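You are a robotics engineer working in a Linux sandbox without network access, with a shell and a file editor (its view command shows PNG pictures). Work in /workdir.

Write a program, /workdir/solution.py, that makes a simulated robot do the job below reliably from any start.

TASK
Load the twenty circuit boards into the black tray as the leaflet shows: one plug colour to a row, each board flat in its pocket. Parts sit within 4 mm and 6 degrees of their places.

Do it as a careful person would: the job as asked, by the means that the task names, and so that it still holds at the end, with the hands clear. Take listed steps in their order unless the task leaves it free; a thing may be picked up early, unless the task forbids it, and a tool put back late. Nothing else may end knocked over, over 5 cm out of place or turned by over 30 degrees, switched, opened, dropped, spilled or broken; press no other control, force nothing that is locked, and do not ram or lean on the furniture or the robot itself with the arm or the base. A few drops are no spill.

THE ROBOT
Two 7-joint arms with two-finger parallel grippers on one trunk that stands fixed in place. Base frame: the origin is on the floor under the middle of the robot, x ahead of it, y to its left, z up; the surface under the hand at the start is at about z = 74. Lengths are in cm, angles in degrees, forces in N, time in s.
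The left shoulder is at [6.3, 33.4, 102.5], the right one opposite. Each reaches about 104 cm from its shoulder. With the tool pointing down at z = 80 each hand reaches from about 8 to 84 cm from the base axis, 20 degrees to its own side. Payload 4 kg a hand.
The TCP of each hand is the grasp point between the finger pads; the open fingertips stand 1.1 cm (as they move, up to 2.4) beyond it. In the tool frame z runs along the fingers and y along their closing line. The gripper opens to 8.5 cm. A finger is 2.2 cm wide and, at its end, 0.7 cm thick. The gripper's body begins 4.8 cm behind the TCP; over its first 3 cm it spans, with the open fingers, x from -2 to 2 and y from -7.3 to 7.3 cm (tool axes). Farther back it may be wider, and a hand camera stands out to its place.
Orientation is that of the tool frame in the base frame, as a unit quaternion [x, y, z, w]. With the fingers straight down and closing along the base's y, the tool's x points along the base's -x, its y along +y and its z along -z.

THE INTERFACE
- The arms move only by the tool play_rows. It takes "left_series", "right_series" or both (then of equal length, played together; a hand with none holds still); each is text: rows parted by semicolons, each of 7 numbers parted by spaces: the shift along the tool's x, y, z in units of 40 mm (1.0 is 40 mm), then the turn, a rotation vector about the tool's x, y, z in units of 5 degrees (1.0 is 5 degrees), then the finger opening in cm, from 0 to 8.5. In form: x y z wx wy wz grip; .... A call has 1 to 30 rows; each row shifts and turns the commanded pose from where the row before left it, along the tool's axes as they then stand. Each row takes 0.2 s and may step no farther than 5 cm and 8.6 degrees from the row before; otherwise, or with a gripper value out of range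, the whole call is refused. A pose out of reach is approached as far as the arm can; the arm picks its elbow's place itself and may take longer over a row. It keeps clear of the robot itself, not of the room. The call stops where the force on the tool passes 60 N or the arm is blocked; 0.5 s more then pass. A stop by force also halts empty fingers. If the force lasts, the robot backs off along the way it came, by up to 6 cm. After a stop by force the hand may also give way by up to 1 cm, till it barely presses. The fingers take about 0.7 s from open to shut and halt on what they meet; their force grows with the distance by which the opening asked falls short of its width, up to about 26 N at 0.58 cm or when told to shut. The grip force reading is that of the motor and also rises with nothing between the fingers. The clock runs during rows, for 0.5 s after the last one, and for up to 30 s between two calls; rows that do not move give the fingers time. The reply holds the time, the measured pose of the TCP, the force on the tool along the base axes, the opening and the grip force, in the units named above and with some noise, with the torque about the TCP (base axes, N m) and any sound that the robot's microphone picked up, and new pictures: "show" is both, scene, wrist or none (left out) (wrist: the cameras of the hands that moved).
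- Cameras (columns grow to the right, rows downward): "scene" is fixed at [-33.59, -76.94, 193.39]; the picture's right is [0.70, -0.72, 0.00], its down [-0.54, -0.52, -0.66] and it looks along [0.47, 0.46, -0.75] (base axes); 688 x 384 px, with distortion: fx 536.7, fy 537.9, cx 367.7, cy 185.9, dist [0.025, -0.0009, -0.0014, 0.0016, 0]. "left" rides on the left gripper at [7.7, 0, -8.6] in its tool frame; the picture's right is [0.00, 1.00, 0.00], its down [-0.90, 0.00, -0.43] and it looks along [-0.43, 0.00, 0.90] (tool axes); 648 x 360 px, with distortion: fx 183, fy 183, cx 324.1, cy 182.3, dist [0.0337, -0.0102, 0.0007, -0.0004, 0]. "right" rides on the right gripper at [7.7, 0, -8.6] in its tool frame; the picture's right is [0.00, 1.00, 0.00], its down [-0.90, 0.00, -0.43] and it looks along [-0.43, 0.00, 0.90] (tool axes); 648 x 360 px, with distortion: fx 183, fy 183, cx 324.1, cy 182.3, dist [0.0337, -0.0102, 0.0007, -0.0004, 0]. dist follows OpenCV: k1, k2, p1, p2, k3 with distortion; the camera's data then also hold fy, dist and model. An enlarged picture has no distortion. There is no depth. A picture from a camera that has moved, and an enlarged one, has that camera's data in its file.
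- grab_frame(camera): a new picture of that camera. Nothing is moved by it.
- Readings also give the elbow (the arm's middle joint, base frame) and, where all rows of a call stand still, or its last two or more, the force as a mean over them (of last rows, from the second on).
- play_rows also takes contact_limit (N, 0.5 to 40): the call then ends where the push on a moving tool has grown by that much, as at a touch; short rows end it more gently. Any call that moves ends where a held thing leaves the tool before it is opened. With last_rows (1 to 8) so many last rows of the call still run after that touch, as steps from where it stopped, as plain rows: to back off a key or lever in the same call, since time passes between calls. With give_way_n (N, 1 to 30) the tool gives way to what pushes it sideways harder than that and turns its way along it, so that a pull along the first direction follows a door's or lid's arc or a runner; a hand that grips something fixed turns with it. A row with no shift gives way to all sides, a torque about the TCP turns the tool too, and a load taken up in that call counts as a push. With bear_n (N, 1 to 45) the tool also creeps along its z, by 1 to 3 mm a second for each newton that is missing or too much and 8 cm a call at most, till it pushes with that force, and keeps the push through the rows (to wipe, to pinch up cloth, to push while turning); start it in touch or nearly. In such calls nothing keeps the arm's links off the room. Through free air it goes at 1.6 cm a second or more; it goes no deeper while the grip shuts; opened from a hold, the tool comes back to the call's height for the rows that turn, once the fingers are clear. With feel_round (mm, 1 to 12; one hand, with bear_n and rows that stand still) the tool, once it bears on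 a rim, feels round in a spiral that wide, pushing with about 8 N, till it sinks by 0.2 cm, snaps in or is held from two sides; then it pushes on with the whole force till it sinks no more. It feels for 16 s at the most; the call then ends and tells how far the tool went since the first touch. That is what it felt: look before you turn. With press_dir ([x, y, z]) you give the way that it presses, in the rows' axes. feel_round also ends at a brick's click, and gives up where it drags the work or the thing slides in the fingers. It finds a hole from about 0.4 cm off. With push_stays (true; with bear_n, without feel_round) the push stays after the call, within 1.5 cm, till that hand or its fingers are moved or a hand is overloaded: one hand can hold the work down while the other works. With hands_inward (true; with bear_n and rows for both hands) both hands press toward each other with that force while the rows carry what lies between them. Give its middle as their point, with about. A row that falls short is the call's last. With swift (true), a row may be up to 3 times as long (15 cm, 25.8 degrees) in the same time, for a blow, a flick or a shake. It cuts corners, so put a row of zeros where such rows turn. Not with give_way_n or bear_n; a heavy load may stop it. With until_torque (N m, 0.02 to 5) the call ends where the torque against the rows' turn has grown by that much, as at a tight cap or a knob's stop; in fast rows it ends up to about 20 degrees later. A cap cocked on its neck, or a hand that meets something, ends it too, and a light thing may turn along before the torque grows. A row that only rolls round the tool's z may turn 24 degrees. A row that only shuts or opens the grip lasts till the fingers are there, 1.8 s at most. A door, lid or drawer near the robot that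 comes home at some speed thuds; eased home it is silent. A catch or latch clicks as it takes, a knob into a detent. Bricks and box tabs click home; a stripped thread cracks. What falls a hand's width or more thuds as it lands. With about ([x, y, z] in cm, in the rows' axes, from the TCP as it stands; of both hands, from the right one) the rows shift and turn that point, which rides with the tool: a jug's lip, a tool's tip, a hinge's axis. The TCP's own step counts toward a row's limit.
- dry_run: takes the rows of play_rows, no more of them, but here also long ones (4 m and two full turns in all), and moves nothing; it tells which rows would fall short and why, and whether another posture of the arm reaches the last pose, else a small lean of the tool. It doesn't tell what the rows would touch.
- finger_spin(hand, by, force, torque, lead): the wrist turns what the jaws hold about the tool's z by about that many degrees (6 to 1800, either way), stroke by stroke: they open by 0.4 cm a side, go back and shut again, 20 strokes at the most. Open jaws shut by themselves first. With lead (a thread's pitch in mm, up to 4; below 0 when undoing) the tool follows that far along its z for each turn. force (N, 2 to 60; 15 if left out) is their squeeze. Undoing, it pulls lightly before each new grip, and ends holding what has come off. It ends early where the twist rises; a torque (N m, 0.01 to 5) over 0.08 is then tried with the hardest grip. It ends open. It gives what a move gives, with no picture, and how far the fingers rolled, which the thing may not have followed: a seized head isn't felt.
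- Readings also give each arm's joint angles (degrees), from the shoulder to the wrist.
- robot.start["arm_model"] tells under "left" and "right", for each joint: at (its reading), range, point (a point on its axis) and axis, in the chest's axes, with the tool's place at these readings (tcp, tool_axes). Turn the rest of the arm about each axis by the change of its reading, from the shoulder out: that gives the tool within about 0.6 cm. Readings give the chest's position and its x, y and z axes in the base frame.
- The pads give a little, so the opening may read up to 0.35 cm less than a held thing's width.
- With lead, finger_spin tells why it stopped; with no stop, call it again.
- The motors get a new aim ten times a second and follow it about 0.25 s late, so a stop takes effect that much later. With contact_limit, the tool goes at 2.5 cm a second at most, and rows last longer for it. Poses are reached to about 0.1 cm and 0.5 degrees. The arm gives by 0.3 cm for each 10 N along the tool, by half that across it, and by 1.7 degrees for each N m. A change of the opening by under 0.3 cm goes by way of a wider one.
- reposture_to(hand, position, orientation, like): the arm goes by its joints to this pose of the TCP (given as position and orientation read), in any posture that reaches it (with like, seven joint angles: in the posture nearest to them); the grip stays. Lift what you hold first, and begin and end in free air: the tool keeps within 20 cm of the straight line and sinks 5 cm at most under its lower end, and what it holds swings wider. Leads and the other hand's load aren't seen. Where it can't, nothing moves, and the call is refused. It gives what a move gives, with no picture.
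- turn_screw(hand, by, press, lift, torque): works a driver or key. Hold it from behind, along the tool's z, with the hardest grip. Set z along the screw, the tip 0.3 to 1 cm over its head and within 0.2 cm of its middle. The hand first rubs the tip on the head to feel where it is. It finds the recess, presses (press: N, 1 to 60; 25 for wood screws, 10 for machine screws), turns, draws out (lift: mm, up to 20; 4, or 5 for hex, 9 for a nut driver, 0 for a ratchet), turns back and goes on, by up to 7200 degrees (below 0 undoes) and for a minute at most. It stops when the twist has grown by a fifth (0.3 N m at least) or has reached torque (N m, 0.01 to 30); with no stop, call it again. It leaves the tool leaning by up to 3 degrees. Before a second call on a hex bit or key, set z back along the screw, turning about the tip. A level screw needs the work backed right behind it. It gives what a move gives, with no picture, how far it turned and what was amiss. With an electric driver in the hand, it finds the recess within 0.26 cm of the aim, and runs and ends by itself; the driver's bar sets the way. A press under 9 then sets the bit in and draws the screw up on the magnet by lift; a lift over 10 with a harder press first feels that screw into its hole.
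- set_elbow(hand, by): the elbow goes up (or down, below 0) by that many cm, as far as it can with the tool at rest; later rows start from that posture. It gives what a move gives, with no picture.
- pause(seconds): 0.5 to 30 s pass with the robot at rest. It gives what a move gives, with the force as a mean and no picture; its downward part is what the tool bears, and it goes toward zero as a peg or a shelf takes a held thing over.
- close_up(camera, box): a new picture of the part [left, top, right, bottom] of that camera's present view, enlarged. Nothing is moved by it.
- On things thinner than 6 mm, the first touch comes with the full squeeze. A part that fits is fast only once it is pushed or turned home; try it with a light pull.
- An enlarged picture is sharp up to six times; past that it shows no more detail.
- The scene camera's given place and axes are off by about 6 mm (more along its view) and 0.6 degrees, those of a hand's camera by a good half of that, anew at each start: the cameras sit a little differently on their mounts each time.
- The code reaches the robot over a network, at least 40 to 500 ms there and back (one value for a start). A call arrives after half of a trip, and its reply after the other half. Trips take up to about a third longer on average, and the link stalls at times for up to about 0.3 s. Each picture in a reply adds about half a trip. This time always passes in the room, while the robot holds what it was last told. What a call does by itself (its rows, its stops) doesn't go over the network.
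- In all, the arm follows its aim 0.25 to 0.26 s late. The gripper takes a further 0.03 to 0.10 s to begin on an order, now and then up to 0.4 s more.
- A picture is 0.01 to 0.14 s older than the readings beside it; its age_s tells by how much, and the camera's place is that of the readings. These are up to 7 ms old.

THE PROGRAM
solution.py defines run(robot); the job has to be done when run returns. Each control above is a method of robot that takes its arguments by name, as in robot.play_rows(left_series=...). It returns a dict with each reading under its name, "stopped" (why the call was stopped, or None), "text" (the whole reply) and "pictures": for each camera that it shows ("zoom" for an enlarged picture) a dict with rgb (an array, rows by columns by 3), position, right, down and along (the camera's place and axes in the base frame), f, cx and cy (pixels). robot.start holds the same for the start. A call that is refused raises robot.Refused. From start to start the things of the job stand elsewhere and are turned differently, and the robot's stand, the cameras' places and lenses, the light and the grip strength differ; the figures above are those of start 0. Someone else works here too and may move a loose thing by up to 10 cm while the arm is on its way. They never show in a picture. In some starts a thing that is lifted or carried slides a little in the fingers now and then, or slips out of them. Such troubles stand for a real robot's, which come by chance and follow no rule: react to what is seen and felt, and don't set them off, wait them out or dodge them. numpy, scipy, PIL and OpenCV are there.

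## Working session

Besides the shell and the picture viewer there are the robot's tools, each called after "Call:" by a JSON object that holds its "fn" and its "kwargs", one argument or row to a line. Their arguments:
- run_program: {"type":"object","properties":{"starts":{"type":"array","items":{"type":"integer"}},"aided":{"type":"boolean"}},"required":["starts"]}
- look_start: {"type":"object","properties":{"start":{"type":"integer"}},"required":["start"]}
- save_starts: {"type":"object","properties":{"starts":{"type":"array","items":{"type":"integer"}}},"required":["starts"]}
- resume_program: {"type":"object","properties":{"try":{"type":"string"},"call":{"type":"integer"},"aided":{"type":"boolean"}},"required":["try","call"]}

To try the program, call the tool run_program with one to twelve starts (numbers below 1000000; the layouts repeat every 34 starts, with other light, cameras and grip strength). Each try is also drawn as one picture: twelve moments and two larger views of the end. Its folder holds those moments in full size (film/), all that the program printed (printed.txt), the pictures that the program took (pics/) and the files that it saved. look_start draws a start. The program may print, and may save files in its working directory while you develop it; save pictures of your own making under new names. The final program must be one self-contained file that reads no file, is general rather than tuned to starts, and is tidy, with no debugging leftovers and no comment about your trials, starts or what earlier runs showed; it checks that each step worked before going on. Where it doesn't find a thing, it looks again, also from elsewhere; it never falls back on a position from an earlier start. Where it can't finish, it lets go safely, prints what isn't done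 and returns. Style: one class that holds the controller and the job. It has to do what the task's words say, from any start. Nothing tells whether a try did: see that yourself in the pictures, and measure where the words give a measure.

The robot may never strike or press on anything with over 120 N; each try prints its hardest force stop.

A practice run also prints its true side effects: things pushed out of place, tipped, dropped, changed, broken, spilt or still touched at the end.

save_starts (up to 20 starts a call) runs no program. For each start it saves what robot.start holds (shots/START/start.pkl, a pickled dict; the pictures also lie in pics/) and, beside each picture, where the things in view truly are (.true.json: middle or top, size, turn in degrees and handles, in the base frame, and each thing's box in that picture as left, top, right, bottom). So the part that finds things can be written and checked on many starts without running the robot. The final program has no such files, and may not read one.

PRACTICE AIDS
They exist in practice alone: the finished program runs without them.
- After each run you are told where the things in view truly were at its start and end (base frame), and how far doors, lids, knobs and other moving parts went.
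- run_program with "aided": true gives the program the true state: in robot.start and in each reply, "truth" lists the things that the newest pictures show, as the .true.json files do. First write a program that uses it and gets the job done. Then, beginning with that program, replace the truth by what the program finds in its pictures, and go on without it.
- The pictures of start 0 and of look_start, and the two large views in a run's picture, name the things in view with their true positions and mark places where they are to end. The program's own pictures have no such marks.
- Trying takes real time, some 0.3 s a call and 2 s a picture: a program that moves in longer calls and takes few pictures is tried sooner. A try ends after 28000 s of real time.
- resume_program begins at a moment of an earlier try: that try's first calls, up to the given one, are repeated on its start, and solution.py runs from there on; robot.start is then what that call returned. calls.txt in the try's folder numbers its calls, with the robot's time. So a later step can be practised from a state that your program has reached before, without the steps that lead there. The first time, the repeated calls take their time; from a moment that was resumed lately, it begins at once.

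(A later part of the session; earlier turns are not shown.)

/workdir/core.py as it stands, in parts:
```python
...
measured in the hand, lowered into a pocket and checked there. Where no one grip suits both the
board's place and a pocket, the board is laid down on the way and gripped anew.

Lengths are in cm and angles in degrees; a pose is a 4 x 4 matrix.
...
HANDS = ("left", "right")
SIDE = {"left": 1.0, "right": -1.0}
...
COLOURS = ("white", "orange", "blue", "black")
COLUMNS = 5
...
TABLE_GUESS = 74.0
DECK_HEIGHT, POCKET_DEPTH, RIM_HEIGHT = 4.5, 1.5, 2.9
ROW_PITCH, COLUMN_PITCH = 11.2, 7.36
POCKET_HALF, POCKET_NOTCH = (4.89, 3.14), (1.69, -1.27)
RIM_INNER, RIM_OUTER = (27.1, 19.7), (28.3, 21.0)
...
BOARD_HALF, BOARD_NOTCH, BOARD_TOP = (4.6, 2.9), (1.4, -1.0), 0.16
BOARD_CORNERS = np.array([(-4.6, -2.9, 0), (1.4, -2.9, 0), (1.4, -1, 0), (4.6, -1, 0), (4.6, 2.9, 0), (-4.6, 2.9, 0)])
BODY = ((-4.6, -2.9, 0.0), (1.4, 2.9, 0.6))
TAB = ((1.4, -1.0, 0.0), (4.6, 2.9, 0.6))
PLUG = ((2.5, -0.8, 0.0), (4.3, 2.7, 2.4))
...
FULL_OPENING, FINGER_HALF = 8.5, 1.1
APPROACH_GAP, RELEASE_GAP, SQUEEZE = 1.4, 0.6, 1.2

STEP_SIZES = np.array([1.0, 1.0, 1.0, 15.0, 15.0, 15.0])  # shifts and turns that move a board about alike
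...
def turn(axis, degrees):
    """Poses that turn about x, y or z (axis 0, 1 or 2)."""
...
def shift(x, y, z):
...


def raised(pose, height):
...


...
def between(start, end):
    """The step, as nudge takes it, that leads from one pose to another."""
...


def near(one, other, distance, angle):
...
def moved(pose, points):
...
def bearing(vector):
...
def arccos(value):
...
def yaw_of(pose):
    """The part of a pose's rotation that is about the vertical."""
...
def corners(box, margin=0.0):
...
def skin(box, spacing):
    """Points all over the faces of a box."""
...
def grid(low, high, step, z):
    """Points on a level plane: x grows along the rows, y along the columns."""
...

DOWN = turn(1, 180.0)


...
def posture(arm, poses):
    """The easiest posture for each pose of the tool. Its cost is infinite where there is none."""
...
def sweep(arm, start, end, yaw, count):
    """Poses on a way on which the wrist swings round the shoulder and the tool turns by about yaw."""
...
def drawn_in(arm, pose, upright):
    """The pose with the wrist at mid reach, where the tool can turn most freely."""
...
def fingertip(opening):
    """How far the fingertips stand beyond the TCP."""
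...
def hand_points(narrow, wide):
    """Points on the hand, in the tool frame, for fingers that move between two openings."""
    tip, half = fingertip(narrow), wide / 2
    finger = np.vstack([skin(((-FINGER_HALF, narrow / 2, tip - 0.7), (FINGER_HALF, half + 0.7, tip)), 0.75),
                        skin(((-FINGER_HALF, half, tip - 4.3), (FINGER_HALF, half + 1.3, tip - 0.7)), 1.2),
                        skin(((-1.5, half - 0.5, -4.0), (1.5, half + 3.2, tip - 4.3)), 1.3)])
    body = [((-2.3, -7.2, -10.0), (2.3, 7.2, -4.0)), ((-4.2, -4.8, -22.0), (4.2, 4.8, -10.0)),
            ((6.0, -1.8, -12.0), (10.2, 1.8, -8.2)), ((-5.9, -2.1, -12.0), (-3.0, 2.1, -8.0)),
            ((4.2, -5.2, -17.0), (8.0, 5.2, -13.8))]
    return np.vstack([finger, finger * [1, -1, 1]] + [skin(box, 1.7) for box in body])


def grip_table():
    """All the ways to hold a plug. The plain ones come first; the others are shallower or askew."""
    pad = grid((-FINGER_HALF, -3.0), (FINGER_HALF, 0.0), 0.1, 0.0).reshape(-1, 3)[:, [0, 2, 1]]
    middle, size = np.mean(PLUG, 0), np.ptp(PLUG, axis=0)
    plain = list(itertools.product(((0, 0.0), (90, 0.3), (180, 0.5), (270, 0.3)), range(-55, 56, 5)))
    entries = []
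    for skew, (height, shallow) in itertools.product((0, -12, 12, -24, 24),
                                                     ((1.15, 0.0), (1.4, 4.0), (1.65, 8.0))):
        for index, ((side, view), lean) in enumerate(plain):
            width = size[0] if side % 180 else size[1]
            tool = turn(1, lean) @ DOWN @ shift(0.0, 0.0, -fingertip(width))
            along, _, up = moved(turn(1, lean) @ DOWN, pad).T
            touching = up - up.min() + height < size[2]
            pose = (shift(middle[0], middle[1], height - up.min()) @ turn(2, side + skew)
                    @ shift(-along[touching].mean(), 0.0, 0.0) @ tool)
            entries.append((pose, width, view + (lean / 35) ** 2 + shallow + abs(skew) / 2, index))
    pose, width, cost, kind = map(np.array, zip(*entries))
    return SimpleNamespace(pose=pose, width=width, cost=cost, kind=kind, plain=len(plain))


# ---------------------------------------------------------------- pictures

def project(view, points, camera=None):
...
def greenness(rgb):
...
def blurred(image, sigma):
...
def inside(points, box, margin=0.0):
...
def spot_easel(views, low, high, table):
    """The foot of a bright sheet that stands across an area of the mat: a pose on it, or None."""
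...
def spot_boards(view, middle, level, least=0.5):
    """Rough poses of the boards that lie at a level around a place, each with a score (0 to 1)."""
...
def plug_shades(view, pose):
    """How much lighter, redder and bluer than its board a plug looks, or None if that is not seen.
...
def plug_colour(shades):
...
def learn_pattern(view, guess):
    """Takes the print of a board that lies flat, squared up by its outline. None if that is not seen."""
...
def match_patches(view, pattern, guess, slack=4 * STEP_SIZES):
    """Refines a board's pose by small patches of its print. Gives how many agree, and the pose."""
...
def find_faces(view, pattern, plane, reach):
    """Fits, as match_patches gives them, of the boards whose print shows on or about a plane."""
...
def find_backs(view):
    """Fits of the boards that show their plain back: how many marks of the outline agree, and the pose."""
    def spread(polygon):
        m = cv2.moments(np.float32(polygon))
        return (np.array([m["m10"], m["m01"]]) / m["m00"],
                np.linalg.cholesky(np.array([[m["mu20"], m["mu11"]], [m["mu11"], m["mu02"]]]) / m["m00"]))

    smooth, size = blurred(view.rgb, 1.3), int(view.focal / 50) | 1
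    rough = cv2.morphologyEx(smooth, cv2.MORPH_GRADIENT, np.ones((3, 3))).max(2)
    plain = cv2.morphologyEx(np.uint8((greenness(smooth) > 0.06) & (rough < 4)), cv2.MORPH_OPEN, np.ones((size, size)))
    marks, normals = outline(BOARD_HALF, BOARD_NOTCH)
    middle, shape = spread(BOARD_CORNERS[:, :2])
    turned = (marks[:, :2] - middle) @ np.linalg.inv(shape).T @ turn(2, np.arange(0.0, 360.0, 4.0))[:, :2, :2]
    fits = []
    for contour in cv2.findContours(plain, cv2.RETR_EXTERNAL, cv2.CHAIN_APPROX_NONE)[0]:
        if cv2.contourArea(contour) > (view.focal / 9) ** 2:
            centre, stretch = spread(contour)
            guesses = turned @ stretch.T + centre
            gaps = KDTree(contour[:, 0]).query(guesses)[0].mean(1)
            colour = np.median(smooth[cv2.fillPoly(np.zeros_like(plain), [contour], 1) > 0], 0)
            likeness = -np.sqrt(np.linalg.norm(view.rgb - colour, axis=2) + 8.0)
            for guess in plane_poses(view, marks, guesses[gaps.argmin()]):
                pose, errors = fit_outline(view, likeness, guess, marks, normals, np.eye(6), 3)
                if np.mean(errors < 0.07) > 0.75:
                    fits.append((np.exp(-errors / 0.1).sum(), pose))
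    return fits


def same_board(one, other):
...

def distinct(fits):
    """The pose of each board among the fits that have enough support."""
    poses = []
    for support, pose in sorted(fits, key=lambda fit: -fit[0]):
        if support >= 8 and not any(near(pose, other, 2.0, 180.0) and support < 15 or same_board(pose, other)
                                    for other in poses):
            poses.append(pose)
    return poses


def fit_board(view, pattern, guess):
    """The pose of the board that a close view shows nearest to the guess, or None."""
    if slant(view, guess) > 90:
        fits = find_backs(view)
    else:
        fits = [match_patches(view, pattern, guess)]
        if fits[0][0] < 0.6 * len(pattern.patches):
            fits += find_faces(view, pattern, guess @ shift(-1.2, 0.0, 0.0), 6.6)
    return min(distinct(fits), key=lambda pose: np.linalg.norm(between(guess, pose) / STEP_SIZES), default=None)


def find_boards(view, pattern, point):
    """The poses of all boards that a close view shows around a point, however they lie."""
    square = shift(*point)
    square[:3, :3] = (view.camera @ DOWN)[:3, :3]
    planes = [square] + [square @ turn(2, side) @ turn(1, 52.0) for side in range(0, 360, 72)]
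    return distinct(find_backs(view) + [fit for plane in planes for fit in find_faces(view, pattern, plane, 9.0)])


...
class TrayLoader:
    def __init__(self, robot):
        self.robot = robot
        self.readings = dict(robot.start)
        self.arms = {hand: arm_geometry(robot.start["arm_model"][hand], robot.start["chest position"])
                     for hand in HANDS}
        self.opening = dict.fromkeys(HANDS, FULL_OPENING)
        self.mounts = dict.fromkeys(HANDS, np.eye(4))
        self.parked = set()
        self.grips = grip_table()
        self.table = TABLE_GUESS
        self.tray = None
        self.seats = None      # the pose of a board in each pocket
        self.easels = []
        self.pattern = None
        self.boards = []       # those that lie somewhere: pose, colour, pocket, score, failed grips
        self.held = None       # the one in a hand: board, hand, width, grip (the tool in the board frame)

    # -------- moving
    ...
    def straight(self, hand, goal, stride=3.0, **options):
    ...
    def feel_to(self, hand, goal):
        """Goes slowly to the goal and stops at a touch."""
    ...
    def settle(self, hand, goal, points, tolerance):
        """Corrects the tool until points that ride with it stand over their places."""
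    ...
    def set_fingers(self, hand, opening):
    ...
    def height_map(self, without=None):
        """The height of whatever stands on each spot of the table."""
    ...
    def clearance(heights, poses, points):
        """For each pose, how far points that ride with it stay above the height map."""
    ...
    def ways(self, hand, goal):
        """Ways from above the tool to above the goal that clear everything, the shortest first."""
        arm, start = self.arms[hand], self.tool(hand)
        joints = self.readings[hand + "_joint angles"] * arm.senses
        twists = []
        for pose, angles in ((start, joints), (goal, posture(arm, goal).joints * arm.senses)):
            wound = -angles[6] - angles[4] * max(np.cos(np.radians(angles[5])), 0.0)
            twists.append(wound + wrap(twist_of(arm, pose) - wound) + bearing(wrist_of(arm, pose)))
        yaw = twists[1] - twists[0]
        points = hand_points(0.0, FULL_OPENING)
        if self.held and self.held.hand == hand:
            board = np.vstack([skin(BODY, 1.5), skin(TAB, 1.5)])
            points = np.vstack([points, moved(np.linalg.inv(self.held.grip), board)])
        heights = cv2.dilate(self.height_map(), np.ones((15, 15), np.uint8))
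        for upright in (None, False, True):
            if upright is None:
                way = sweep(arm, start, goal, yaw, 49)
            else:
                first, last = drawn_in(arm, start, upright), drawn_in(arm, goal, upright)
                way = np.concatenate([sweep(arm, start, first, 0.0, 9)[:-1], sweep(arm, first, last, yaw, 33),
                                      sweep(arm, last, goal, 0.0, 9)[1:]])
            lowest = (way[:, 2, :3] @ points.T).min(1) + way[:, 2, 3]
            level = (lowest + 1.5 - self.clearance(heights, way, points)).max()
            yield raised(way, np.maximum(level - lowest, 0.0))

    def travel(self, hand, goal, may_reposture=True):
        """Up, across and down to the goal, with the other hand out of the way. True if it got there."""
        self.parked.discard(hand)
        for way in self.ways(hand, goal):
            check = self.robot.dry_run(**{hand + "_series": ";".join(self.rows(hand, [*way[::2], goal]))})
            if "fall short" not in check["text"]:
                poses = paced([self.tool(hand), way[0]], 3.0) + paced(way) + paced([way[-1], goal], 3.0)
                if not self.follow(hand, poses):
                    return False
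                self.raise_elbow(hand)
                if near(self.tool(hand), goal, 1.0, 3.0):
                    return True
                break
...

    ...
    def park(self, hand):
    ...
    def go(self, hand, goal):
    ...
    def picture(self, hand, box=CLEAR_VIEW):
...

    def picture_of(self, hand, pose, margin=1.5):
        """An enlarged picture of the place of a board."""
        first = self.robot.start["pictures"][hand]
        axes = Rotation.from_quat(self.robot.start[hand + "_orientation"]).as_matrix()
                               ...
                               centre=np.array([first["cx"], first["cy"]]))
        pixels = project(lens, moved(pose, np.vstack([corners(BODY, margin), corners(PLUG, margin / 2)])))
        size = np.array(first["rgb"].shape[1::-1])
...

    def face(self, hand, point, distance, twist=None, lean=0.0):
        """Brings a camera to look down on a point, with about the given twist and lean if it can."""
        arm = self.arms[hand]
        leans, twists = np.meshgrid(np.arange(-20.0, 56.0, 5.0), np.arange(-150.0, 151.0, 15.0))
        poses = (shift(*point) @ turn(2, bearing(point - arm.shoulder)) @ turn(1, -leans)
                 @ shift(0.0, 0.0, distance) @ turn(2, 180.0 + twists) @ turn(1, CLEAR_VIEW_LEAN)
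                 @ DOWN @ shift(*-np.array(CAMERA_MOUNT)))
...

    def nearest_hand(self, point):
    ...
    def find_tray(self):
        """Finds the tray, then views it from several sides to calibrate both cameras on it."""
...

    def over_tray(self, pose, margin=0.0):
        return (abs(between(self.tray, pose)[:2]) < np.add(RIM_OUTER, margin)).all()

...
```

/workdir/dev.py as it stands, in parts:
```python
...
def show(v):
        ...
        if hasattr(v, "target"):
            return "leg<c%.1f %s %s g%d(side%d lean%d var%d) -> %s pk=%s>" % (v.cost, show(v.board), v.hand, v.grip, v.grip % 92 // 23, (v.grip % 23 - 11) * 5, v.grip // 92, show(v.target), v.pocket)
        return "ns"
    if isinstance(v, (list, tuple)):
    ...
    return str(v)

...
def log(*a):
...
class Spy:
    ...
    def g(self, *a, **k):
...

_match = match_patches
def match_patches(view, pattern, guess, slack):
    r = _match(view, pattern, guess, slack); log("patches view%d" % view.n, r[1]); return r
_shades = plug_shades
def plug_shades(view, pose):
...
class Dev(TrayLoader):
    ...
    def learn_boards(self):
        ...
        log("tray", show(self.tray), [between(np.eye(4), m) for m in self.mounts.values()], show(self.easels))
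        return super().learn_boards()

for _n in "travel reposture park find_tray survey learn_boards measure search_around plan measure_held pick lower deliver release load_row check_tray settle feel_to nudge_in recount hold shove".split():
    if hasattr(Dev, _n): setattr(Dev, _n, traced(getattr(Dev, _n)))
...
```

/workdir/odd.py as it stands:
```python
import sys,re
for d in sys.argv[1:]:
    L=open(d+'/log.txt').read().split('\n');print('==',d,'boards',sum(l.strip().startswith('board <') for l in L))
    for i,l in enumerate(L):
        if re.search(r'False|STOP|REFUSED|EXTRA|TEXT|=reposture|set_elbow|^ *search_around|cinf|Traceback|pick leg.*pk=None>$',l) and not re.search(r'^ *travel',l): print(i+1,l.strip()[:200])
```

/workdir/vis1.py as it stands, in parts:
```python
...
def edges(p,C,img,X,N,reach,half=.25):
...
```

View /workdir/v/a.png

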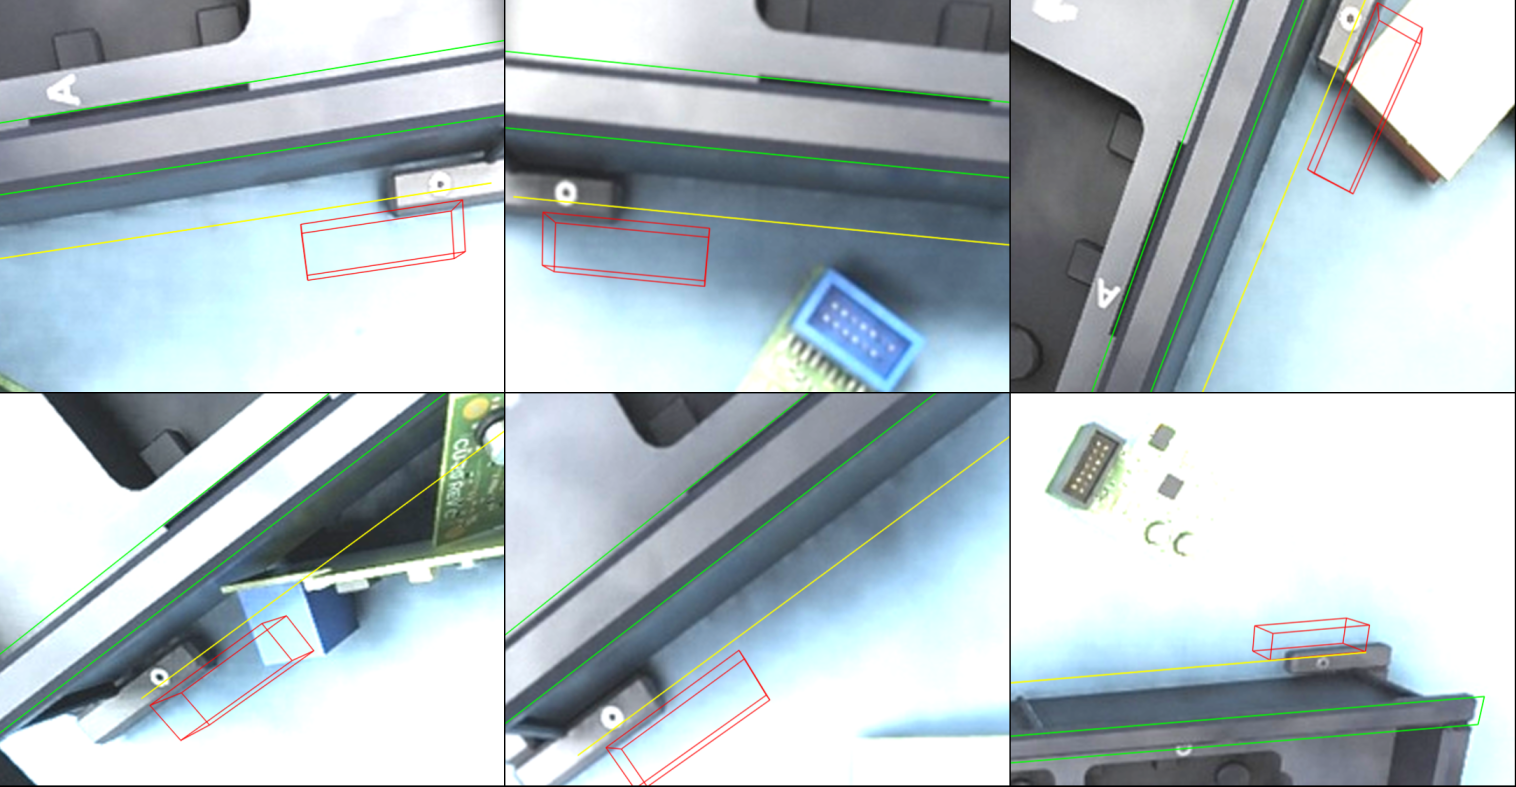

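```bash
cd /workdir && python3 - <<'E'
s=open('core.py').read()
def swap(a,b,new):
    global s
    i=s.index(a);j=s.index(b,i) if b else len(s);s=s[:i]+new+s[j:]
def rep(a,b):
    global s
    assert s.count(a)==1,(a,s.count(a));s=s.replace(a,b)
rep('4.5, 1.5, 2.9','4.5, 1.5, 3.15')
rep('''board's place and a pocket, the board is laid down on the way and gripped anew.
''','''board's place and a pocket, the board is laid down on the way and gripped anew. A board that has
been moved or has slipped is searched for, and turned face up again if need be.
''')
rep('APPROACH_GAP, RELEASE_GAP, SQUEEZE = 1.4, 0.6, 1.2','APPROACH_GAP, TIGHT_GAP, SQUEEZE = 1.4, 0.6, 1.2')
rep('''    plain = cv2.morphologyEx(np.uint8((greenness(smooth) > 0.06) & (rough < 4)), cv2.MORPH_OPEN, np.ones((size, size)))
''','''    plain = (greenness(smooth) > 0.06) & (rough < 1.5 + 2.2 * np.percentile(rough, 30))
    plain = cv2.morphologyEx(np.uint8(plain), cv2.MORPH_OPEN, np.ones((size, size)))
''')
swap('def distinct','def fit_board','''def distinct(view, fits):
    """The best pose for each board among the fits that have enough support."""
    poses, shapes = [], []
    for support, pose in sorted(fits, key=lambda fit: -fit[0]):
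        shape = project(view, moved(pose, BOARD_CORNERS))
        if support >= 8 and all(abs(shape - other).mean() > 0.15 * np.ptp(other, axis=0).max() for other in shapes):
            poses.append(pose)
            shapes.append(shape)
    return poses


''')
rep('min(distinct(fits), key=lambda pose: np.linalg.norm(between(guess, pose) / STEP_SIZES), default=None)','min(distinct(view, fits), key=lambda pose: np.linalg.norm(between(guess, pose) / STEP_SIZES), default=None)')
rep('''    return distinct(find_backs(view) + [fit for plane in planes for fit in find_faces(view, pattern, plane, 9.0)])''',
'''    faces = [fit for plane in planes for fit in find_faces(view, pattern, plane, 9.0)]
    return distinct(view, faces + find_backs(view))''')
rep('((-4.2, -4.8, -22.0), (4.2, 4.8, -10.0))','((-4.2, -4.8, -18.0), (4.2, 4.8, -10.0))')
rep('''    return np.vstack([finger, finger * [1, -1, 1]] + [skin(box, 1.7) for box in body])''',
'''    wrist = skin(((-4.8, -4.8, -36.0), (4.8, 4.8, -21.0)), 4.8)
    return np.vstack([finger, finger * [1, -1, 1], wrist] + [skin(box, 1.7) for box in body])


def board_points():
    return np.vstack([skin(box, 1.0) for box in (BODY, TAB, PLUG)])''')

swap('def grip_table','# ---------------------------------------------------------------- pictures','''def plug_grip(side, lean, height=1.15, skew=0.0):
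    """The tool's pose in the board frame, and the width held, with the pads down to a height on the plug."""
    middle, size = np.mean(PLUG, 0), np.ptp(PLUG, axis=0)
    width = size[0] if side % 180 else size[1]
    pad = grid((-FINGER_HALF, -3.0), (FINGER_HALF, 0.0), 0.1, 0.0).reshape(-1, 3)[:, [0, 2, 1]]
    along, _, up = moved(turn(1, lean) @ DOWN, pad).T
    touching = up - up.min() + height < size[2]
    return (shift(middle[0], middle[1], height - up.min()) @ turn(2, side + skew)
            @ shift(-along[touching].mean(), 0.0, 0.0) @ turn(1, lean) @ DOWN
            @ shift(0.0, 0.0, -fingertip(width))), width


def edge_grip(part, x, lean, roll):
    """The same for fingers on the two long edges of a part of the board."""
    (_, low, _), (_, high, _) = part
    return (shift(x, (low + high) / 2, BOARD_TOP / 2) @ turn(1, lean) @ DOWN @ turn(2, roll)
            @ shift(0.0, 0.0, 0.9 - fingertip(high - low))), high - low


def grip_table():
    """All the ways to hold a board: pose, width, cost, and the kind that each is once the fingers have shut.

    The plain ones, on the plug from above, come first. Shallow and skew ones fit into tight places.
    Steep ones and those on the edges are for boards that do not lie face up."""
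    sides = {0: 0.0, 90: 0.3, 180: 0.5, 270: 0.3}
    plain = list(itertools.product(sides, range(-55, 56, 5)))
    entries = [(*plug_grip(side, lean, 1.15 + shallow, skew), sides[side] + (lean / 35) ** 2 + 16 * shallow + abs(skew) / 2, kind)
               for skew in (0, -12, 12, -24, 24) for shallow in (0.0, 0.25, 0.5)
               for kind, (side, lean) in enumerate(plain)]
    others = [plug_grip(side, sign * lean) for side in sides for sign in (-1, 1) for lean in range(60, 101, 10)]
    others += [edge_grip(part, x, lean, roll) for part, x in ((TAB, 3.3), (BODY, -0.3), (BODY, -3.4))
               for lean in range(0, 360, 10) for roll in (0, 180)]
    for pose, width in others:
        x, _, z = moved(np.linalg.inv(pose), board_points()).T
        if (z > np.where(abs(x) < 2.7, -3.5, -7.5)).all():
            entries.append((pose, width, 5.0, len(entries)))
    pose, width, cost, kind = map(np.array, zip(*entries))
    return SimpleNamespace(pose=pose, width=width, cost=cost, kind=kind, plain=np.arange(len(plain)))


def tipped_poses(angle):
    """Poses, in the frame of a flat board, of that board raised by an angle about each of its edges."""
    return np.array([turn(2, 90 * side) @ shift(half, 0.0, 0.0) @ turn(1, angle) @ shift(-half, 0.0, 0.0)
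                     @ turn(2, -90 * side) for side, half in enumerate(BOARD_HALF * 2)])


''')
rep('''        self.boards = []       # those that lie somewhere: pose, colour, pocket, score, failed grips
        self.held = None       # the one in a hand: board, hand, width, grip (the tool in the board frame)
''','''        self.boards = []       # those that lie somewhere: pose, score, shades, colour, pocket
        self.held = None       # the one in a hand: board, hand, width, grip (the tool in the board frame)
        self.failures = []     # poses of the tool at which picking or placing has failed
''')
rep('''            board = np.vstack([skin(BODY, 1.5), skin(TAB, 1.5)])
            points = np.vstack([points, moved(np.linalg.inv(self.held.grip), board)])
''','''            points = np.vstack([points, moved(np.linalg.inv(self.held.grip), board_points())])
''')
swap('        points = hand_points(0.0, FULL_OPENING)\n        if self.held','    def travel','''        ways = [sweep(arm, start, goal, yaw, 49)]
        for upright in (False, True):
            first, last = drawn_in(arm, start, upright), drawn_in(arm, goal, upright)
            ways.append(np.concatenate([sweep(arm, start, first, 0.0, 9)[:-1], sweep(arm, first, last, yaw, 33),
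                                        sweep(arm, last, goal, 0.0, 9)[1:]]))
        points = hand_points(0.0, FULL_OPENING)
        if self.held and self.held.hand == hand:
            # A board goes in a straight line if it can, which keeps it over the table.
            ways.insert(0, ways[0].copy())
            ways[0][:, :3, 3] = np.linspace(start[:3, 3], goal[:3, 3], len(ways[0]))
            points = np.vstack([points, moved(np.linalg.inv(self.held.grip), board_points())])
        heights = cv2.dilate(self.height_map(), np.ones((15, 15), np.uint8))
        for way in ways:
            lowest = (way[:, 2, :3] @ points.T).min(1) + way[:, 2, 3]
            level = (lowest + 1.3 - self.clearance(heights, way, points)).max()
            way[:, 2, 3] += np.maximum(level - lowest, 0.0)
        return sorted(ways, key=lambda way: np.isinf(posture(arm, way[4:-4]).cost).any())

''')
rep('that clear everything, the shortest first','that clear everything, the best first')

swap('    def picture_of','        first = self.robot','''    def picture_of(self, hand, points):
        """An enlarged picture that takes in the points."""
''')
rep('project(lens, moved(pose, np.vstack([corners(BODY, margin), corners(PLUG, margin / 2)])))','project(lens, points)')
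rep('''    def face(self, hand, point, distance, twist=None, lean=0.0):
        """Brings a camera to look down on a point, with about the given twist and lean if it can."""''','''    def picture_of_board(self, hand, pose, margin=1.5):
        return self.picture_of(hand, moved(pose, np.vstack([corners(BODY, margin), corners(PLUG, margin / 2)])))

    def face(self, hand, point, distance, twist=None, lean=0.0, roll=0.0):
        """Brings a camera to look down on a point, as nearly as it can with the given twist, lean
        (toward the shoulder) and roll (to the side)."""''')
rep('''@ turn(1, -leans)
''','''@ turn(0, roll) @ turn(1, -leans)
''')

swap('    def over_tray',None,'''    def over_tray(self, points, margin=0.0):
        return (abs(moved(np.linalg.inv(self.tray), points)[..., :2]) < np.add(RIM_OUTER, margin)).all(-1)

    def table_spots(self, hand):
        """Points that cover the table on one side of the tray."""
        return [np.r_[self.tray[:2, 3] + [x, SIDE[hand] * y], self.table]
                for x, y in ((-20, 33), (3, 33), (26, 33), (24, 55), (2, 57), (-20, 57))]

    def add_board(self, pose, colour):
        self.boards.append(SimpleNamespace(pose=pose, score=0.0, shades=[], colour=colour, pocket=None))
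        return self.boards[-1]

    def forget(self, board):
        self.boards = [other for other in self.boards if other is not board]

    def note_boards(self, view, point):
        """Notes the boards that a view from afar shows on the table."""
        for score, pose in spot_boards(view, point, self.table):
            shades = plug_shades(view, pose)
            if shades is not None and not self.over_tray(pose[:3, 3], 1.0):
                known = [board for board in self.boards
                         if np.linalg.norm((moved(board.pose, BODY) - moved(pose, BODY)).mean(0)) < 3.0]
                board = known[0] if known else self.add_board(pose, None)
                if score > board.score:
                    board.shades = board.shades if same_board(board.pose, pose) else []
                    board.pose, board.score = pose, score
                if same_board(board.pose, pose):
                    board.shades.append(shades)
                    board.colour = plug_colour(board.shades)

    def survey(self):
        """Looks over the table on both sides of the tray for boards, and for the leaflet's easel."""
        middle, easels = self.tray[:2, 3], []
        self.easels = [shift(*(middle + [22.0, side * 44.0]), self.table) for side in SIDE.values()]
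        for hand, side in SIDE.items():
            views = []
            for point in self.table_spots(hand):
                if self.face(hand, point, 35.0, side * 90.0):
                    views.append(self.picture(hand))
                    self.note_boards(views[-1], point)
            area = np.sort([middle + [10.0, side * 27.0], middle + [40.0, side * 61.0]], axis=0)
            easels.append(spot_easel(views, *area, self.table) if views else None)
        self.easels = [foot for foot in easels if foot is not None]

    def learn_boards(self):
        """Photographs the print of one board; all close measurements match against it."""
        def awkwardness(board):
            place = board.pose[:3, 3]
            reach = np.linalg.norm((place - self.arms[self.nearest_hand(place)].shoulder)[:2])
            return abs(reach - 48) / 100 - board.score

        for board in sorted(self.boards, key=awkwardness):
            place = moved(board.pose, (1.0, 0.0, 0.0))
            hand = self.nearest_hand(place)
            if self.face(hand, place, 19.0):
                self.pattern = learn_pattern(self.picture_of_board(hand, board.pose, 1.0), board.pose)
                if self.pattern:
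                    return True
        return False

    def record(self, board, view, pose):
        """Takes a close measurement into what is known of a board."""
        for level in self.table + np.array([0.0, DECK_HEIGHT - POCKET_DEPTH, DECK_HEIGHT]):
            if abs(pose[2, 3] - level) < 0.35 and arccos(pose[2, 2]) < 3.5:
                flat = shift(*pose[:2, 3], level) @ turn(2, yaw_of(pose))
                _, pose = match_patches(view, self.pattern, flat, (4.0, 4.0, 0.02, 0.2, 0.2, 60.0))
        if not same_board(board.pose, pose):
            board.shades = []
        shades = plug_shades(view, pose)
        if shades is not None:
            board.shades.append(shades)
            board.colour = plug_colour(board.shades)
        board.pose = pose
        board.pocket = next((pocket for pocket in self.row_of(board.colour)
                             if near(self.seats[pocket], pose, 0.4, 4.0)), None)

    def measure(self, hand, board):
        """Measures a resting board from where the hand stands. False if it is not seen there."""
        view = self.picture_of_board(hand, board.pose)
        pose = fit_board(view, self.pattern, board.pose)
        if pose is None or any(same_board(other.pose, pose) for other in self.boards if other is not board):
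            return False
        self.record(board, view, pose)
        return True

    def strays(self, view, middle, radius):
        """Places around the middle where a view shows green that no known board accounts for."""
        green = np.uint8(greenness(blurred(view.rgb, 1.5)) > 0.08)
        for board, box in itertools.product(self.boards, (BODY, TAB, PLUG)):
            cv2.fillConvexPoly(green, cv2.convexHull(np.int32(project(view, moved(board.pose, corners(box, 0.7))))), 0)
        _, _, boxes, centres = cv2.connectedComponentsWithStats(cv2.morphologyEx(green, cv2.MORPH_CLOSE, np.ones((7, 7))))
        heights, depths, places = self.height_map(), np.arange(5.0, 80.0, 0.5), []
        for area, centre in sorted(zip(boxes[1:, cv2.CC_STAT_AREA], centres[1:]), key=lambda blob: -blob[0]):
            ray = moved(view.camera, depths[:, None] * np.r_[(centre - view.centre) / view.focal, 1.0])
            hit = np.argmax(self.clearance(heights, shift(*ray.T), np.zeros((1, 3))) < 1.5)
            on_easel = any(inside(moved(np.linalg.inv(foot), ray[hit]), ((-1, -23), (40, 23))) for foot in self.easels)
            if (area * (depths[hit] / view.focal) ** 2 > 2.5 and not on_easel
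                    and np.linalg.norm((ray[hit] - middle)[:2]) < radius):
                places.append(ray[hit])
        return places

    def inspect(self, point, colour):
        """Looks closely at a place, from side after side, until it shows a board that was not known.

        That board is taken to have the given colour as long as its plug has not been seen."""
        hand, before = self.nearest_hand(point), len(self.boards)
        for lean, roll in ((0, 0), (45, 0), (10, 45), (10, -45), (35, 35), (35, -35)):
            if self.face(hand, point, 21.0, lean=lean, roll=roll):
                for place in self.strays(self.picture(hand), point, 8.0)[:1]:
                    view = self.picture_of(hand, place + 6.5 * np.vstack([self.tool(hand)[:3, :2].T * sign for sign in (-1, 1)]))
                    for pose in find_boards(view, self.pattern, place):
                        if not any(same_board(board.pose, pose) for board in self.boards):
                            self.record(self.add_board(pose, colour), view, pose)
            if len(self.boards) > before:
                return True
        return False

    def search(self, places, colour):
        """Looks for a board that lies near one of the places and is not known. True once there is one."""
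        tried = []
        for offset, place in itertools.product(((0.0, 0.0), (-8.0, 8.0), (5.0, -9.0)), places):
            point = np.r_[place[:2] + offset, self.table + 2.0]
            hand = self.nearest_hand(point)
            if self.face(hand, point, 30.0):
                for stray in self.strays(self.picture(hand), place, 18.0):
                    if all(np.linalg.norm(stray - other) > 4.0 for other in tried):
                        if self.inspect(stray, colour):
                            return True
                        tried.append(stray)
        return False

    def find_again(self, hand, board):
        """Measures a board where it should be. If it is not seen there, searches for it and gives False."""
        if self.measure(hand, board):
            return True
        self.forget(board)
        self.search([board.pose[:3, 3]], board.colour)
        return False

    def visit(self, board):
        hand = self.nearest_hand(board.pose[:3, 3])
        if self.face(hand, board.pose[:3, 3], 21.0):
            self.find_again(hand, board)

    def recount(self, colour):
        """Looks everywhere for one more board of a colour, then anew at the plugs of the loose ones."""
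        def count(wanted):
            return sum(board.colour == wanted for board in self.boards)

        places = [*self.table_spots("left"), *self.seats[[1, 3, 8, 13, 18, 16, 11], :3, 3], *self.table_spots("right")]
        before = count(colour)
        for board in [board for board in self.boards if board.pocket is None and count(board.colour) > COLUMNS]:
            self.visit(board)
            if count(colour) > before:
                return True
        return before < COLUMNS and self.search(places, colour)

    # -------- planning

    @staticmethod
    def row_of(colour):
        return [pocket for pocket in range(len(COLOURS) * COLUMNS) if COLOURS[pocket // COLUMNS] == colour]

    def free_pockets(self, colour):
        return [pocket for pocket in self.row_of(colour) if all(board.pocket != pocket for board in self.boards)]

    def grip_costs(self, hand, heights, poses, grips, gap=APPROACH_GAP):
        """For boards at the poses, the cost of each of the grips; infinite where it does not work."""
        arm, widths = self.arms[hand], self.grips.width[grips]
        tools = poses[..., None, :, :] @ self.grips.pose[grips]
        lift = np.maximum(self.tray[2, 3] + RIM_HEIGHT + 1.3 - poses[..., None, 2, 3], 4.0)
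        cost = np.maximum(posture(arm, tools).cost, posture(arm, raised(tools, lift)).cost)
        for width in np.unique(widths):
            chosen = np.isfinite(cost) & (widths == width)
            if chosen.any():
                gaps = self.clearance(heights, tools[chosen], hand_points(width, width + gap))
                cost[chosen] += np.where(gaps < 0.08, np.inf, 0.0)
        for failure in self.failures:
            difference = abs(tools - failure)
            cost += 3.0 * ((difference[..., :3].max((-1, -2)) < 0.22) & (difference[..., 3].max(-1) < 1.5))
        return cost + self.grips.cost[grips] / 2

    def free_at(self, heights, poses, margin):
        """For each pose of a flat board, whether nothing stands up within a margin round it."""
        half = np.add(BOARD_HALF, margin)
        return self.clearance(heights, poses, grid(-half, half, 0.4, 0.0).reshape(-1, 3)) > -0.05

    def resting_places(self, heights, on_deck):
        """Free poses in which a board can be laid down: on the table, or also across the deck's ribs."""
        spots = [(x, side * y, -DECK_HEIGHT) for x in range(-18, 12, 7) for y in (31, 39, 47) for side in SIDE.values()]
        if on_deck:
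            spots += [(row * ROW_PITCH, (column + 0.5) * COLUMN_PITCH + 0.3, 0.0)
                      for row in (-1.88, -1.05) for column in (-2, -1, 0, 1)]
        poses = (self.tray @ shift(*np.array(spots).T)[:, None] @ turn(2, np.arange(0.0, 360.0, 30.0))
                 @ shift(-0.7, 0.0, 0.0)).reshape(-1, 4, 4)
        return poses[self.free_at(heights, poses, 0.6)]

    def best_leg(self, board, heights, picks, targets, extra, gap=APPROACH_GAP):
        """The cheapest of the picks and targets, where each target has an extra cost for each hand."""
        legs = [SimpleNamespace(cost=np.inf)]
        for hand, added in zip(HANDS, np.broadcast_to(extra, (len(HANDS), len(targets)))):
            costs, gaps = picks[hand]
            grips = np.flatnonzero(np.isfinite(costs))
            if len(grips) and len(targets):
                kinds, kind_of = np.unique(self.grips.kind[grips], return_inverse=True)
                total = self.grip_costs(hand, heights, targets, kinds, gap)[:, kind_of] + costs[grips] + added[:, None]
                index, choice = np.unravel_index(total.argmin(), total.shape)
                legs.append(SimpleNamespace(cost=total.min(), board=board, hand=hand, grip=grips[choice],
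                                            gap=gaps[grips[choice]], target=targets[index], to_pocket=False))
        return cheapest(legs)

    def plan(self, board):
        """The next leg for a board: a hand, a grip, and a pocket or else a place to lay it down."""
        heights, plain, picks = self.height_map(without=board), self.grips.plain, {}
        for hand in HANDS:
            roomy, tight = (self.grip_costs(hand, heights, board.pose, slice(None), gap) for gap in (APPROACH_GAP, TIGHT_GAP))
            picks[hand] = np.minimum(roomy, tight + 4.0), np.where(np.isfinite(roomy), APPROACH_GAP, TIGHT_GAP)
        seats = self.seats[self.free_pockets(board.colour)]
        entries = raised(seats[self.free_at(heights, raised(seats, POCKET_DEPTH), 0.0)], ENTRY_HEIGHT)
        if not len(entries):
            return SimpleNamespace(cost=np.inf)
        order = 0.7 * np.arange(len(entries))
        leg = self.best_leg(board, heights, picks, entries, [order, order[::-1]], TIGHT_GAP)
        leg.to_pocket = True
        if leg.cost > 4.5:
            places = self.resting_places(heights, on_deck=True)
            onward = np.min([self.grip_costs(hand, heights, places, plain)
                             + self.grip_costs(hand, heights, entries, plain, TIGHT_GAP).min(0) for hand in HANDS], (0, 2))
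            leg = cheapest([leg, self.best_leg(board, heights, picks, places, onward + 3.0)])
        return leg if np.isfinite(leg.cost) else self.plan_turn(board, heights, picks)

    def plan_turn(self, board, heights, picks):
        """A leg that sets a board on an edge from which it tips face up, or else takes it, lying as
        it does, to where there is room for that."""
        places = self.resting_places(heights, on_deck=False)
        distances = np.linalg.norm(places[:, :3, 3] - board.pose[:3, 3], axis=1) / 20
        for angle in (25.0, 42.0, 58.0):
            targets = (places[:, None] @ tipped_poses(angle)).reshape(-1, 4, 4)
            leg = self.best_leg(board, heights, picks, targets, np.repeat(distances, 4))
            if np.isfinite(leg.cost):
                return leg
        lying = turn(2, -bearing(board.pose[:3, 0])) @ shift(*-board.pose[:3, 3]) @ board.pose
        targets = places @ raised(lying, -moved(lying, board_points())[:, 2].min())
        turning = np.flatnonzero((self.grips.pose[:, 2, 2] < 0.6) & ((lying @ self.grips.pose)[:, 2, 2] < -0.3))
        onward = np.min([self.grip_costs(hand, heights, targets, turning) + 8 * self.grips.pose[turning, 2, 2]
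                         for hand in HANDS], (0, 2))
        return self.best_leg(board, heights, picks, targets, onward + distances)

    # -------- handling

    def holding(self):
        held = self.held
        return -0.6 < self.readings[held.hand + "_opening"] - held.width < 0.7

    def held_pose(self):
        return self.tool(self.held.hand) @ np.linalg.inv(self.held.grip)

    def measure_held(self):
        """Finds how the board sits in the fingers, if the grip shows it to the camera. False if it is not there."""
        held = self.held
        if not (self.holding() and held.in_view):
            return self.holding()
        tool, view = self.tool(held.hand), self.picture_of_board(held.hand, self.held_pose())
        pivot = shift(0.0, 0.0, fingertip(held.width) - 0.5)
        for swing in (0.0, 25.0, -25.0, 50.0, -50.0):
            guess = tool @ pivot @ turn(1, swing) @ np.linalg.inv(held.grip @ pivot)
            pose = fit_board(view, self.pattern, guess)
            if pose is not None and np.linalg.norm(moved(pose, PLUG).mean(0) - (tool @ pivot)[:3, 3]) < 2.2:
                held.grip = np.linalg.inv(pose) @ tool
                return True
        return False

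    def standoff(self, pose, direction):
        """How far the tool has to back off from a pose along a direction before it can open wide."""
        distances = np.arange(4.0, 14.0, 0.5)
        poses = shift(*np.outer(direction, distances)) @ pose
        clear = self.clearance(self.height_map(), poses, hand_points(0.0, FULL_OPENING)) > 0.7
        return distances[np.argmax(clear) if clear.any() else -1]

    def reach_for(self, leg):
        """Brings the open fingers round the board. False if the leg has to be planned anew."""
        hand, board, grip = leg.hand, leg.board, self.grips.pose[leg.grip]
        expected, colour, goal = board.pose, board.colour, board.pose @ grip
        back = board.pose[:3, 2] if board.pose[2, 2] > 0.95 else -goal[:3, 2]
        distance = self.standoff(goal, back)
        if not self.go(hand, shift(*distance * back) @ goal):
            self.failures.append(goal)
            return False
        if self.grips.kind[leg.grip] in self.grips.plain and not self.find_again(hand, board):
            self.failures.append(goal)
            return False
        if board.colour != colour or board.pocket is not None or not near(expected, board.pose, 0.8, 8.0):
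            return False
        goal = board.pose @ grip
        self.set_fingers(hand, self.grips.width[leg.grip] + leg.gap)
        if (self.settle(hand, shift(*(distance - 2.2) * back) @ goal, [(0.0, 0.0, 2.0)], 0.15)
                and (self.feel_to(hand, goal) or near(self.tool(hand), goal, 0.3, 2.0))):
            return True
        self.failures.append(goal)
        self.back_off(hand, back)
        self.visit(board)
        self.search([goal[:3, 3]], colour)
        return False

    def pick(self, leg):
        """Grips a board and lifts it. False if the leg has to be planned anew."""
        hand, board, width = leg.hand, leg.board, self.grips.width[leg.grip]
        if not self.reach_for(leg):
            return False
        self.set_fingers(hand, width - SQUEEZE)
        self.forget(board)
        start = self.tool(hand)
        self.held = SimpleNamespace(board=board, hand=hand, width=width, grip=np.linalg.inv(board.pose) @ start,
                                    in_view=self.grips.kind[leg.grip] in self.grips.plain)
        place = between(self.tray, board.pose)[:2]
        outward = np.sign(place) * (abs(place) > RIM_INNER)
        if self.holding() and outward.any() and self.over_tray(moved(board.pose, board_points()), 0.5).any():
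            # The rim overhangs the tray's wall: come out from under it first.
            self.straight(hand, shift(*self.tray[:3, :3] @ np.r_[1.8 * outward, 0.5]) @ start, 1.0)
        if self.holding() and self.straight(hand, raised(self.tool(hand), 3.0), 1.5) and self.measure_held():
            return True
        self.failures.append(start)
        if self.holding():
            self.feel_to(hand, raised(self.tool(hand), start[2, 3] - self.tool(hand)[2, 3]))
        self.release(leg.gap)
        return False

    def insert(self, entry):
        """Lines the held board up over a pocket and lowers it. False if it did not go in."""
        held, hand, deck = self.held, self.held.hand, self.tray[2, 3]
        goal = entry @ held.grip
        level = raised(goal, deck - entry[2, 3])
        if not (self.straight(hand, raised(level, 1.3))
                and self.settle(hand, raised(level, 0.4), moved(np.linalg.inv(held.grip), BOARD_CORNERS), 0.09)):
            return False
        gap = self.clearance(self.height_map(), goal, hand_points(held.width, held.width + TIGHT_GAP))
        self.feel_to(hand, raised(goal, max(0.15 - gap, 0.05 - ENTRY_HEIGHT)))
        return self.measure_held() and moved(self.held_pose(), BOARD_CORNERS)[:, 2].max() < deck - 0.2

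    def lay_down(self, pose):
        """Sets the held board down gently at a pose. False if it did not get there."""
        hand = self.held.hand
        if not self.go(hand, raised(pose, 3.0) @ self.held.grip):
            return False
        self.measure_held()
        goal = pose @ self.held.grip
        if self.holding() and self.straight(hand, raised(goal, 1.5)):
            self.feel_to(hand, goal)
        return self.holding()

    def deliver(self, leg):
        """Carries the held board to the leg's target and lets go of it there, or else takes it back."""
        hand, held, origin = leg.hand, self.held, leg.board.pose
        for _ in range(3):
            if leg.to_pocket:
                done = self.go(hand, raised(leg.target, 4.0) @ held.grip) and self.measure_held() and self.insert(leg.target)
            else:
                done = self.lay_down(leg.target)
            if done or not self.holding():
                break
        else:
            self.failures.append(leg.target @ self.grips.pose[self.grips.kind[leg.grip]])
            self.lay_down(origin)
        if self.holding():
            self.release(TIGHT_GAP if leg.to_pocket else APPROACH_GAP)
            return
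        last = self.held_pose()[:3, 3]
        self.held = None
        self.back_off(hand, UP)
        self.search(np.linspace(last, origin[:3, 3], int(np.linalg.norm(last - origin[:3, 3]) / 16) + 2), leg.board.colour)

    def back_off(self, hand, direction):
        self.straight(hand, shift(*self.standoff(self.tool(hand), direction) * direction) @ self.tool(hand))
        self.set_fingers(hand, FULL_OPENING)

    def release(self, gap):
        """Lets go, backs off and looks where the board has come to rest."""
        hand, board = self.held.hand, self.held.board
        if self.holding():
            board.pose = self.held_pose()
        self.set_fingers(hand, min(max(self.held.width, self.readings[hand + "_opening"]) + gap, FULL_OPENING))
        self.held = None
        self.boards.append(board)
        self.back_off(hand, UP)
        self.find_again(hand, board)

    # -------- the job

    def next_leg(self, colour):
        """A leg for a loose board of a colour, or None. Boards that lie on something go first."""
        def rank(board):
            place = board.pose[:3, 3]
            failures = sum(np.linalg.norm(failure[:3, 3] - place) < 7.0 for failure in self.failures)
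            return failures // 3, place[2] < self.table + 0.4, self.nearest_hand(place) in self.parked, place[0]

        loose = [board for board in self.boards if board.colour == colour and board.pocket is None]
        return next((leg for leg in map(self.plan, sorted(loose, key=rank)) if np.isfinite(leg.cost)), None)

    def load_row(self, colour):
        for _ in range(8 * COLUMNS):
            if not self.free_pockets(colour):
                return
            leg = self.next_leg(colour)
            if leg is None and not self.recount(colour):
                return
            if leg is not None and self.pick(leg):
                self.deliver(leg)

    def check_tray(self):
        """Looks at every loaded board once more."""
        for colour in COLOURS:
            middle = self.seats[self.row_of(colour), :3, 3].mean(0)
            hand = self.nearest_hand(middle)
            row = [board for board in self.boards if board.pocket in self.row_of(colour)]
            if row and self.face(hand, middle, 24.0, -bearing(middle - self.arms[hand].shoulder)):
                row = [board for board in row if not (self.measure(hand, board) and board.pocket is not None)]
            for board in row:
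                self.visit(board)

    def missing(self):
        return ", ".join(f"{len(self.free_pockets(colour))} {colour}" for colour in COLOURS if self.free_pockets(colour))

    def work(self):
        if not self.find_tray():
            print("The tray was not found.")
            return
        self.survey()
        if not self.learn_boards():
            print("No board was recognised.")
            return
        for _ in range(3):
            for colour in COLOURS:
                self.load_row(colour)
            self.check_tray()
            if not self.missing():
                return

    def finish(self):
        """Sets down whatever is still held, right where it is, and takes both hands clear."""
        if self.held:
            hand = self.held.hand
            self.feel_to(hand, raised(self.tool(hand), self.table - self.held_pose()[2, 3]))
            self.set_fingers(hand, self.held.width + TIGHT_GAP)
            self.held = None
            self.back_off(hand, UP)
        for hand in HANDS:
            self.park(hand)

    def run(self):
        for stage in (self.work, self.finish):
            try:
                stage()
            except self.robot.Refused as refusal:
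                print(f"The robot refused a call: {refusal}")
        missing = self.missing()
        print(f"Not done. Boards missing from their rows: {missing}." if missing else "All twenty boards sit in their pockets.")


def run(robot):
    TrayLoader(robot).run()
''')
rep('DOWN = turn(1, 180.0)\n','''def cheapest(legs):
    return min(legs, key=lambda leg: leg.cost)


UP = np.array([0.0, 0.0, 1.0])
DOWN = turn(1, 180.0)  # the tool with its fingers straight down
''')
rep('ROW_PITCH, COLUMN_PITCH =','ENTRY_HEIGHT = 0.5  # of a held board over its seat when the fingertips come near the deck\nROW_PITCH, COLUMN_PITCH =')
open('core.py','w').write(s)

s=open('dev.py').read()
rep('pk=%s>" % (v.cost','pk=%s>" % (v.cost')
rep('show(v.target), v.pocket)','show(v.target), v.to_pocket)')
rep('return "ns"','return "ns cinf"')
swap('_match = ','_shades =','''_distinct = distinct
def distinct(view, fits):
    r = _distinct(view, fits); log("fits view%d" % view.n, [int(f[0]) for f in fits], *map(show, r)); return r
''')
rep('measure search_around plan measure_held pick lower deliver release load_row check_tray settle feel_to nudge_in recount hold shove','measure search inspect strays plan plan_turn measure_held pick insert lay_down deliver release load_row check_tray settle feel_to recount visit')
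rep('"travel reposture park ','"travel reposture ')
rep('''        return super().learn_boards()''','''        p = self.robot.start["pictures"]["scene"]; cam = shift(*p["position"]); cam[:3, :3] = np.c_[p["right"], p["down"], p["along"]]
        px = project(SimpleNamespace(camera=cam, focal=p["f"], centre=np.array([p["cx"], p["cy"]])), moved(self.easels[0], [(0, 21, 0), (0, -21, 0), (14, 21, 27), (14, -21, 27)]))
        try: cv2.imwrite("leaflet.png", self.robot.close_up(camera="scene", box=[int(x) for x in (*np.clip(px.min(0), 0, 9999), *np.minimum(px.max(0), p["rgb"].shape[1::-1]))])["pictures"]["zoom"]["rgb"][..., ::-1])
        except Exception as e: log(e)
        return super().learn_boards()''')
open('dev.py','w').write(s)
s=open('odd.py').read()
rep("search_around|cinf|Traceback|pick leg.*pk=None>$","search|^ *inspect|^ *recount|^ *visit|cinf|Traceback|plan_turn")
rep("r'^ *travel'","r'^ *(travel|=plan leg|deliver)'")
open('odd.py','w').write(s)
E
grep -n "RELEASE_GAP\|search_around\|\.failed" core.py; python3 -c "
import core,time;t=time.time();g=core.grip_table();print(len(g.cost),time.time()-t,len(core.hand_points(1.8,3)))"
```

```text
1590 0.16454291343688965 754
```

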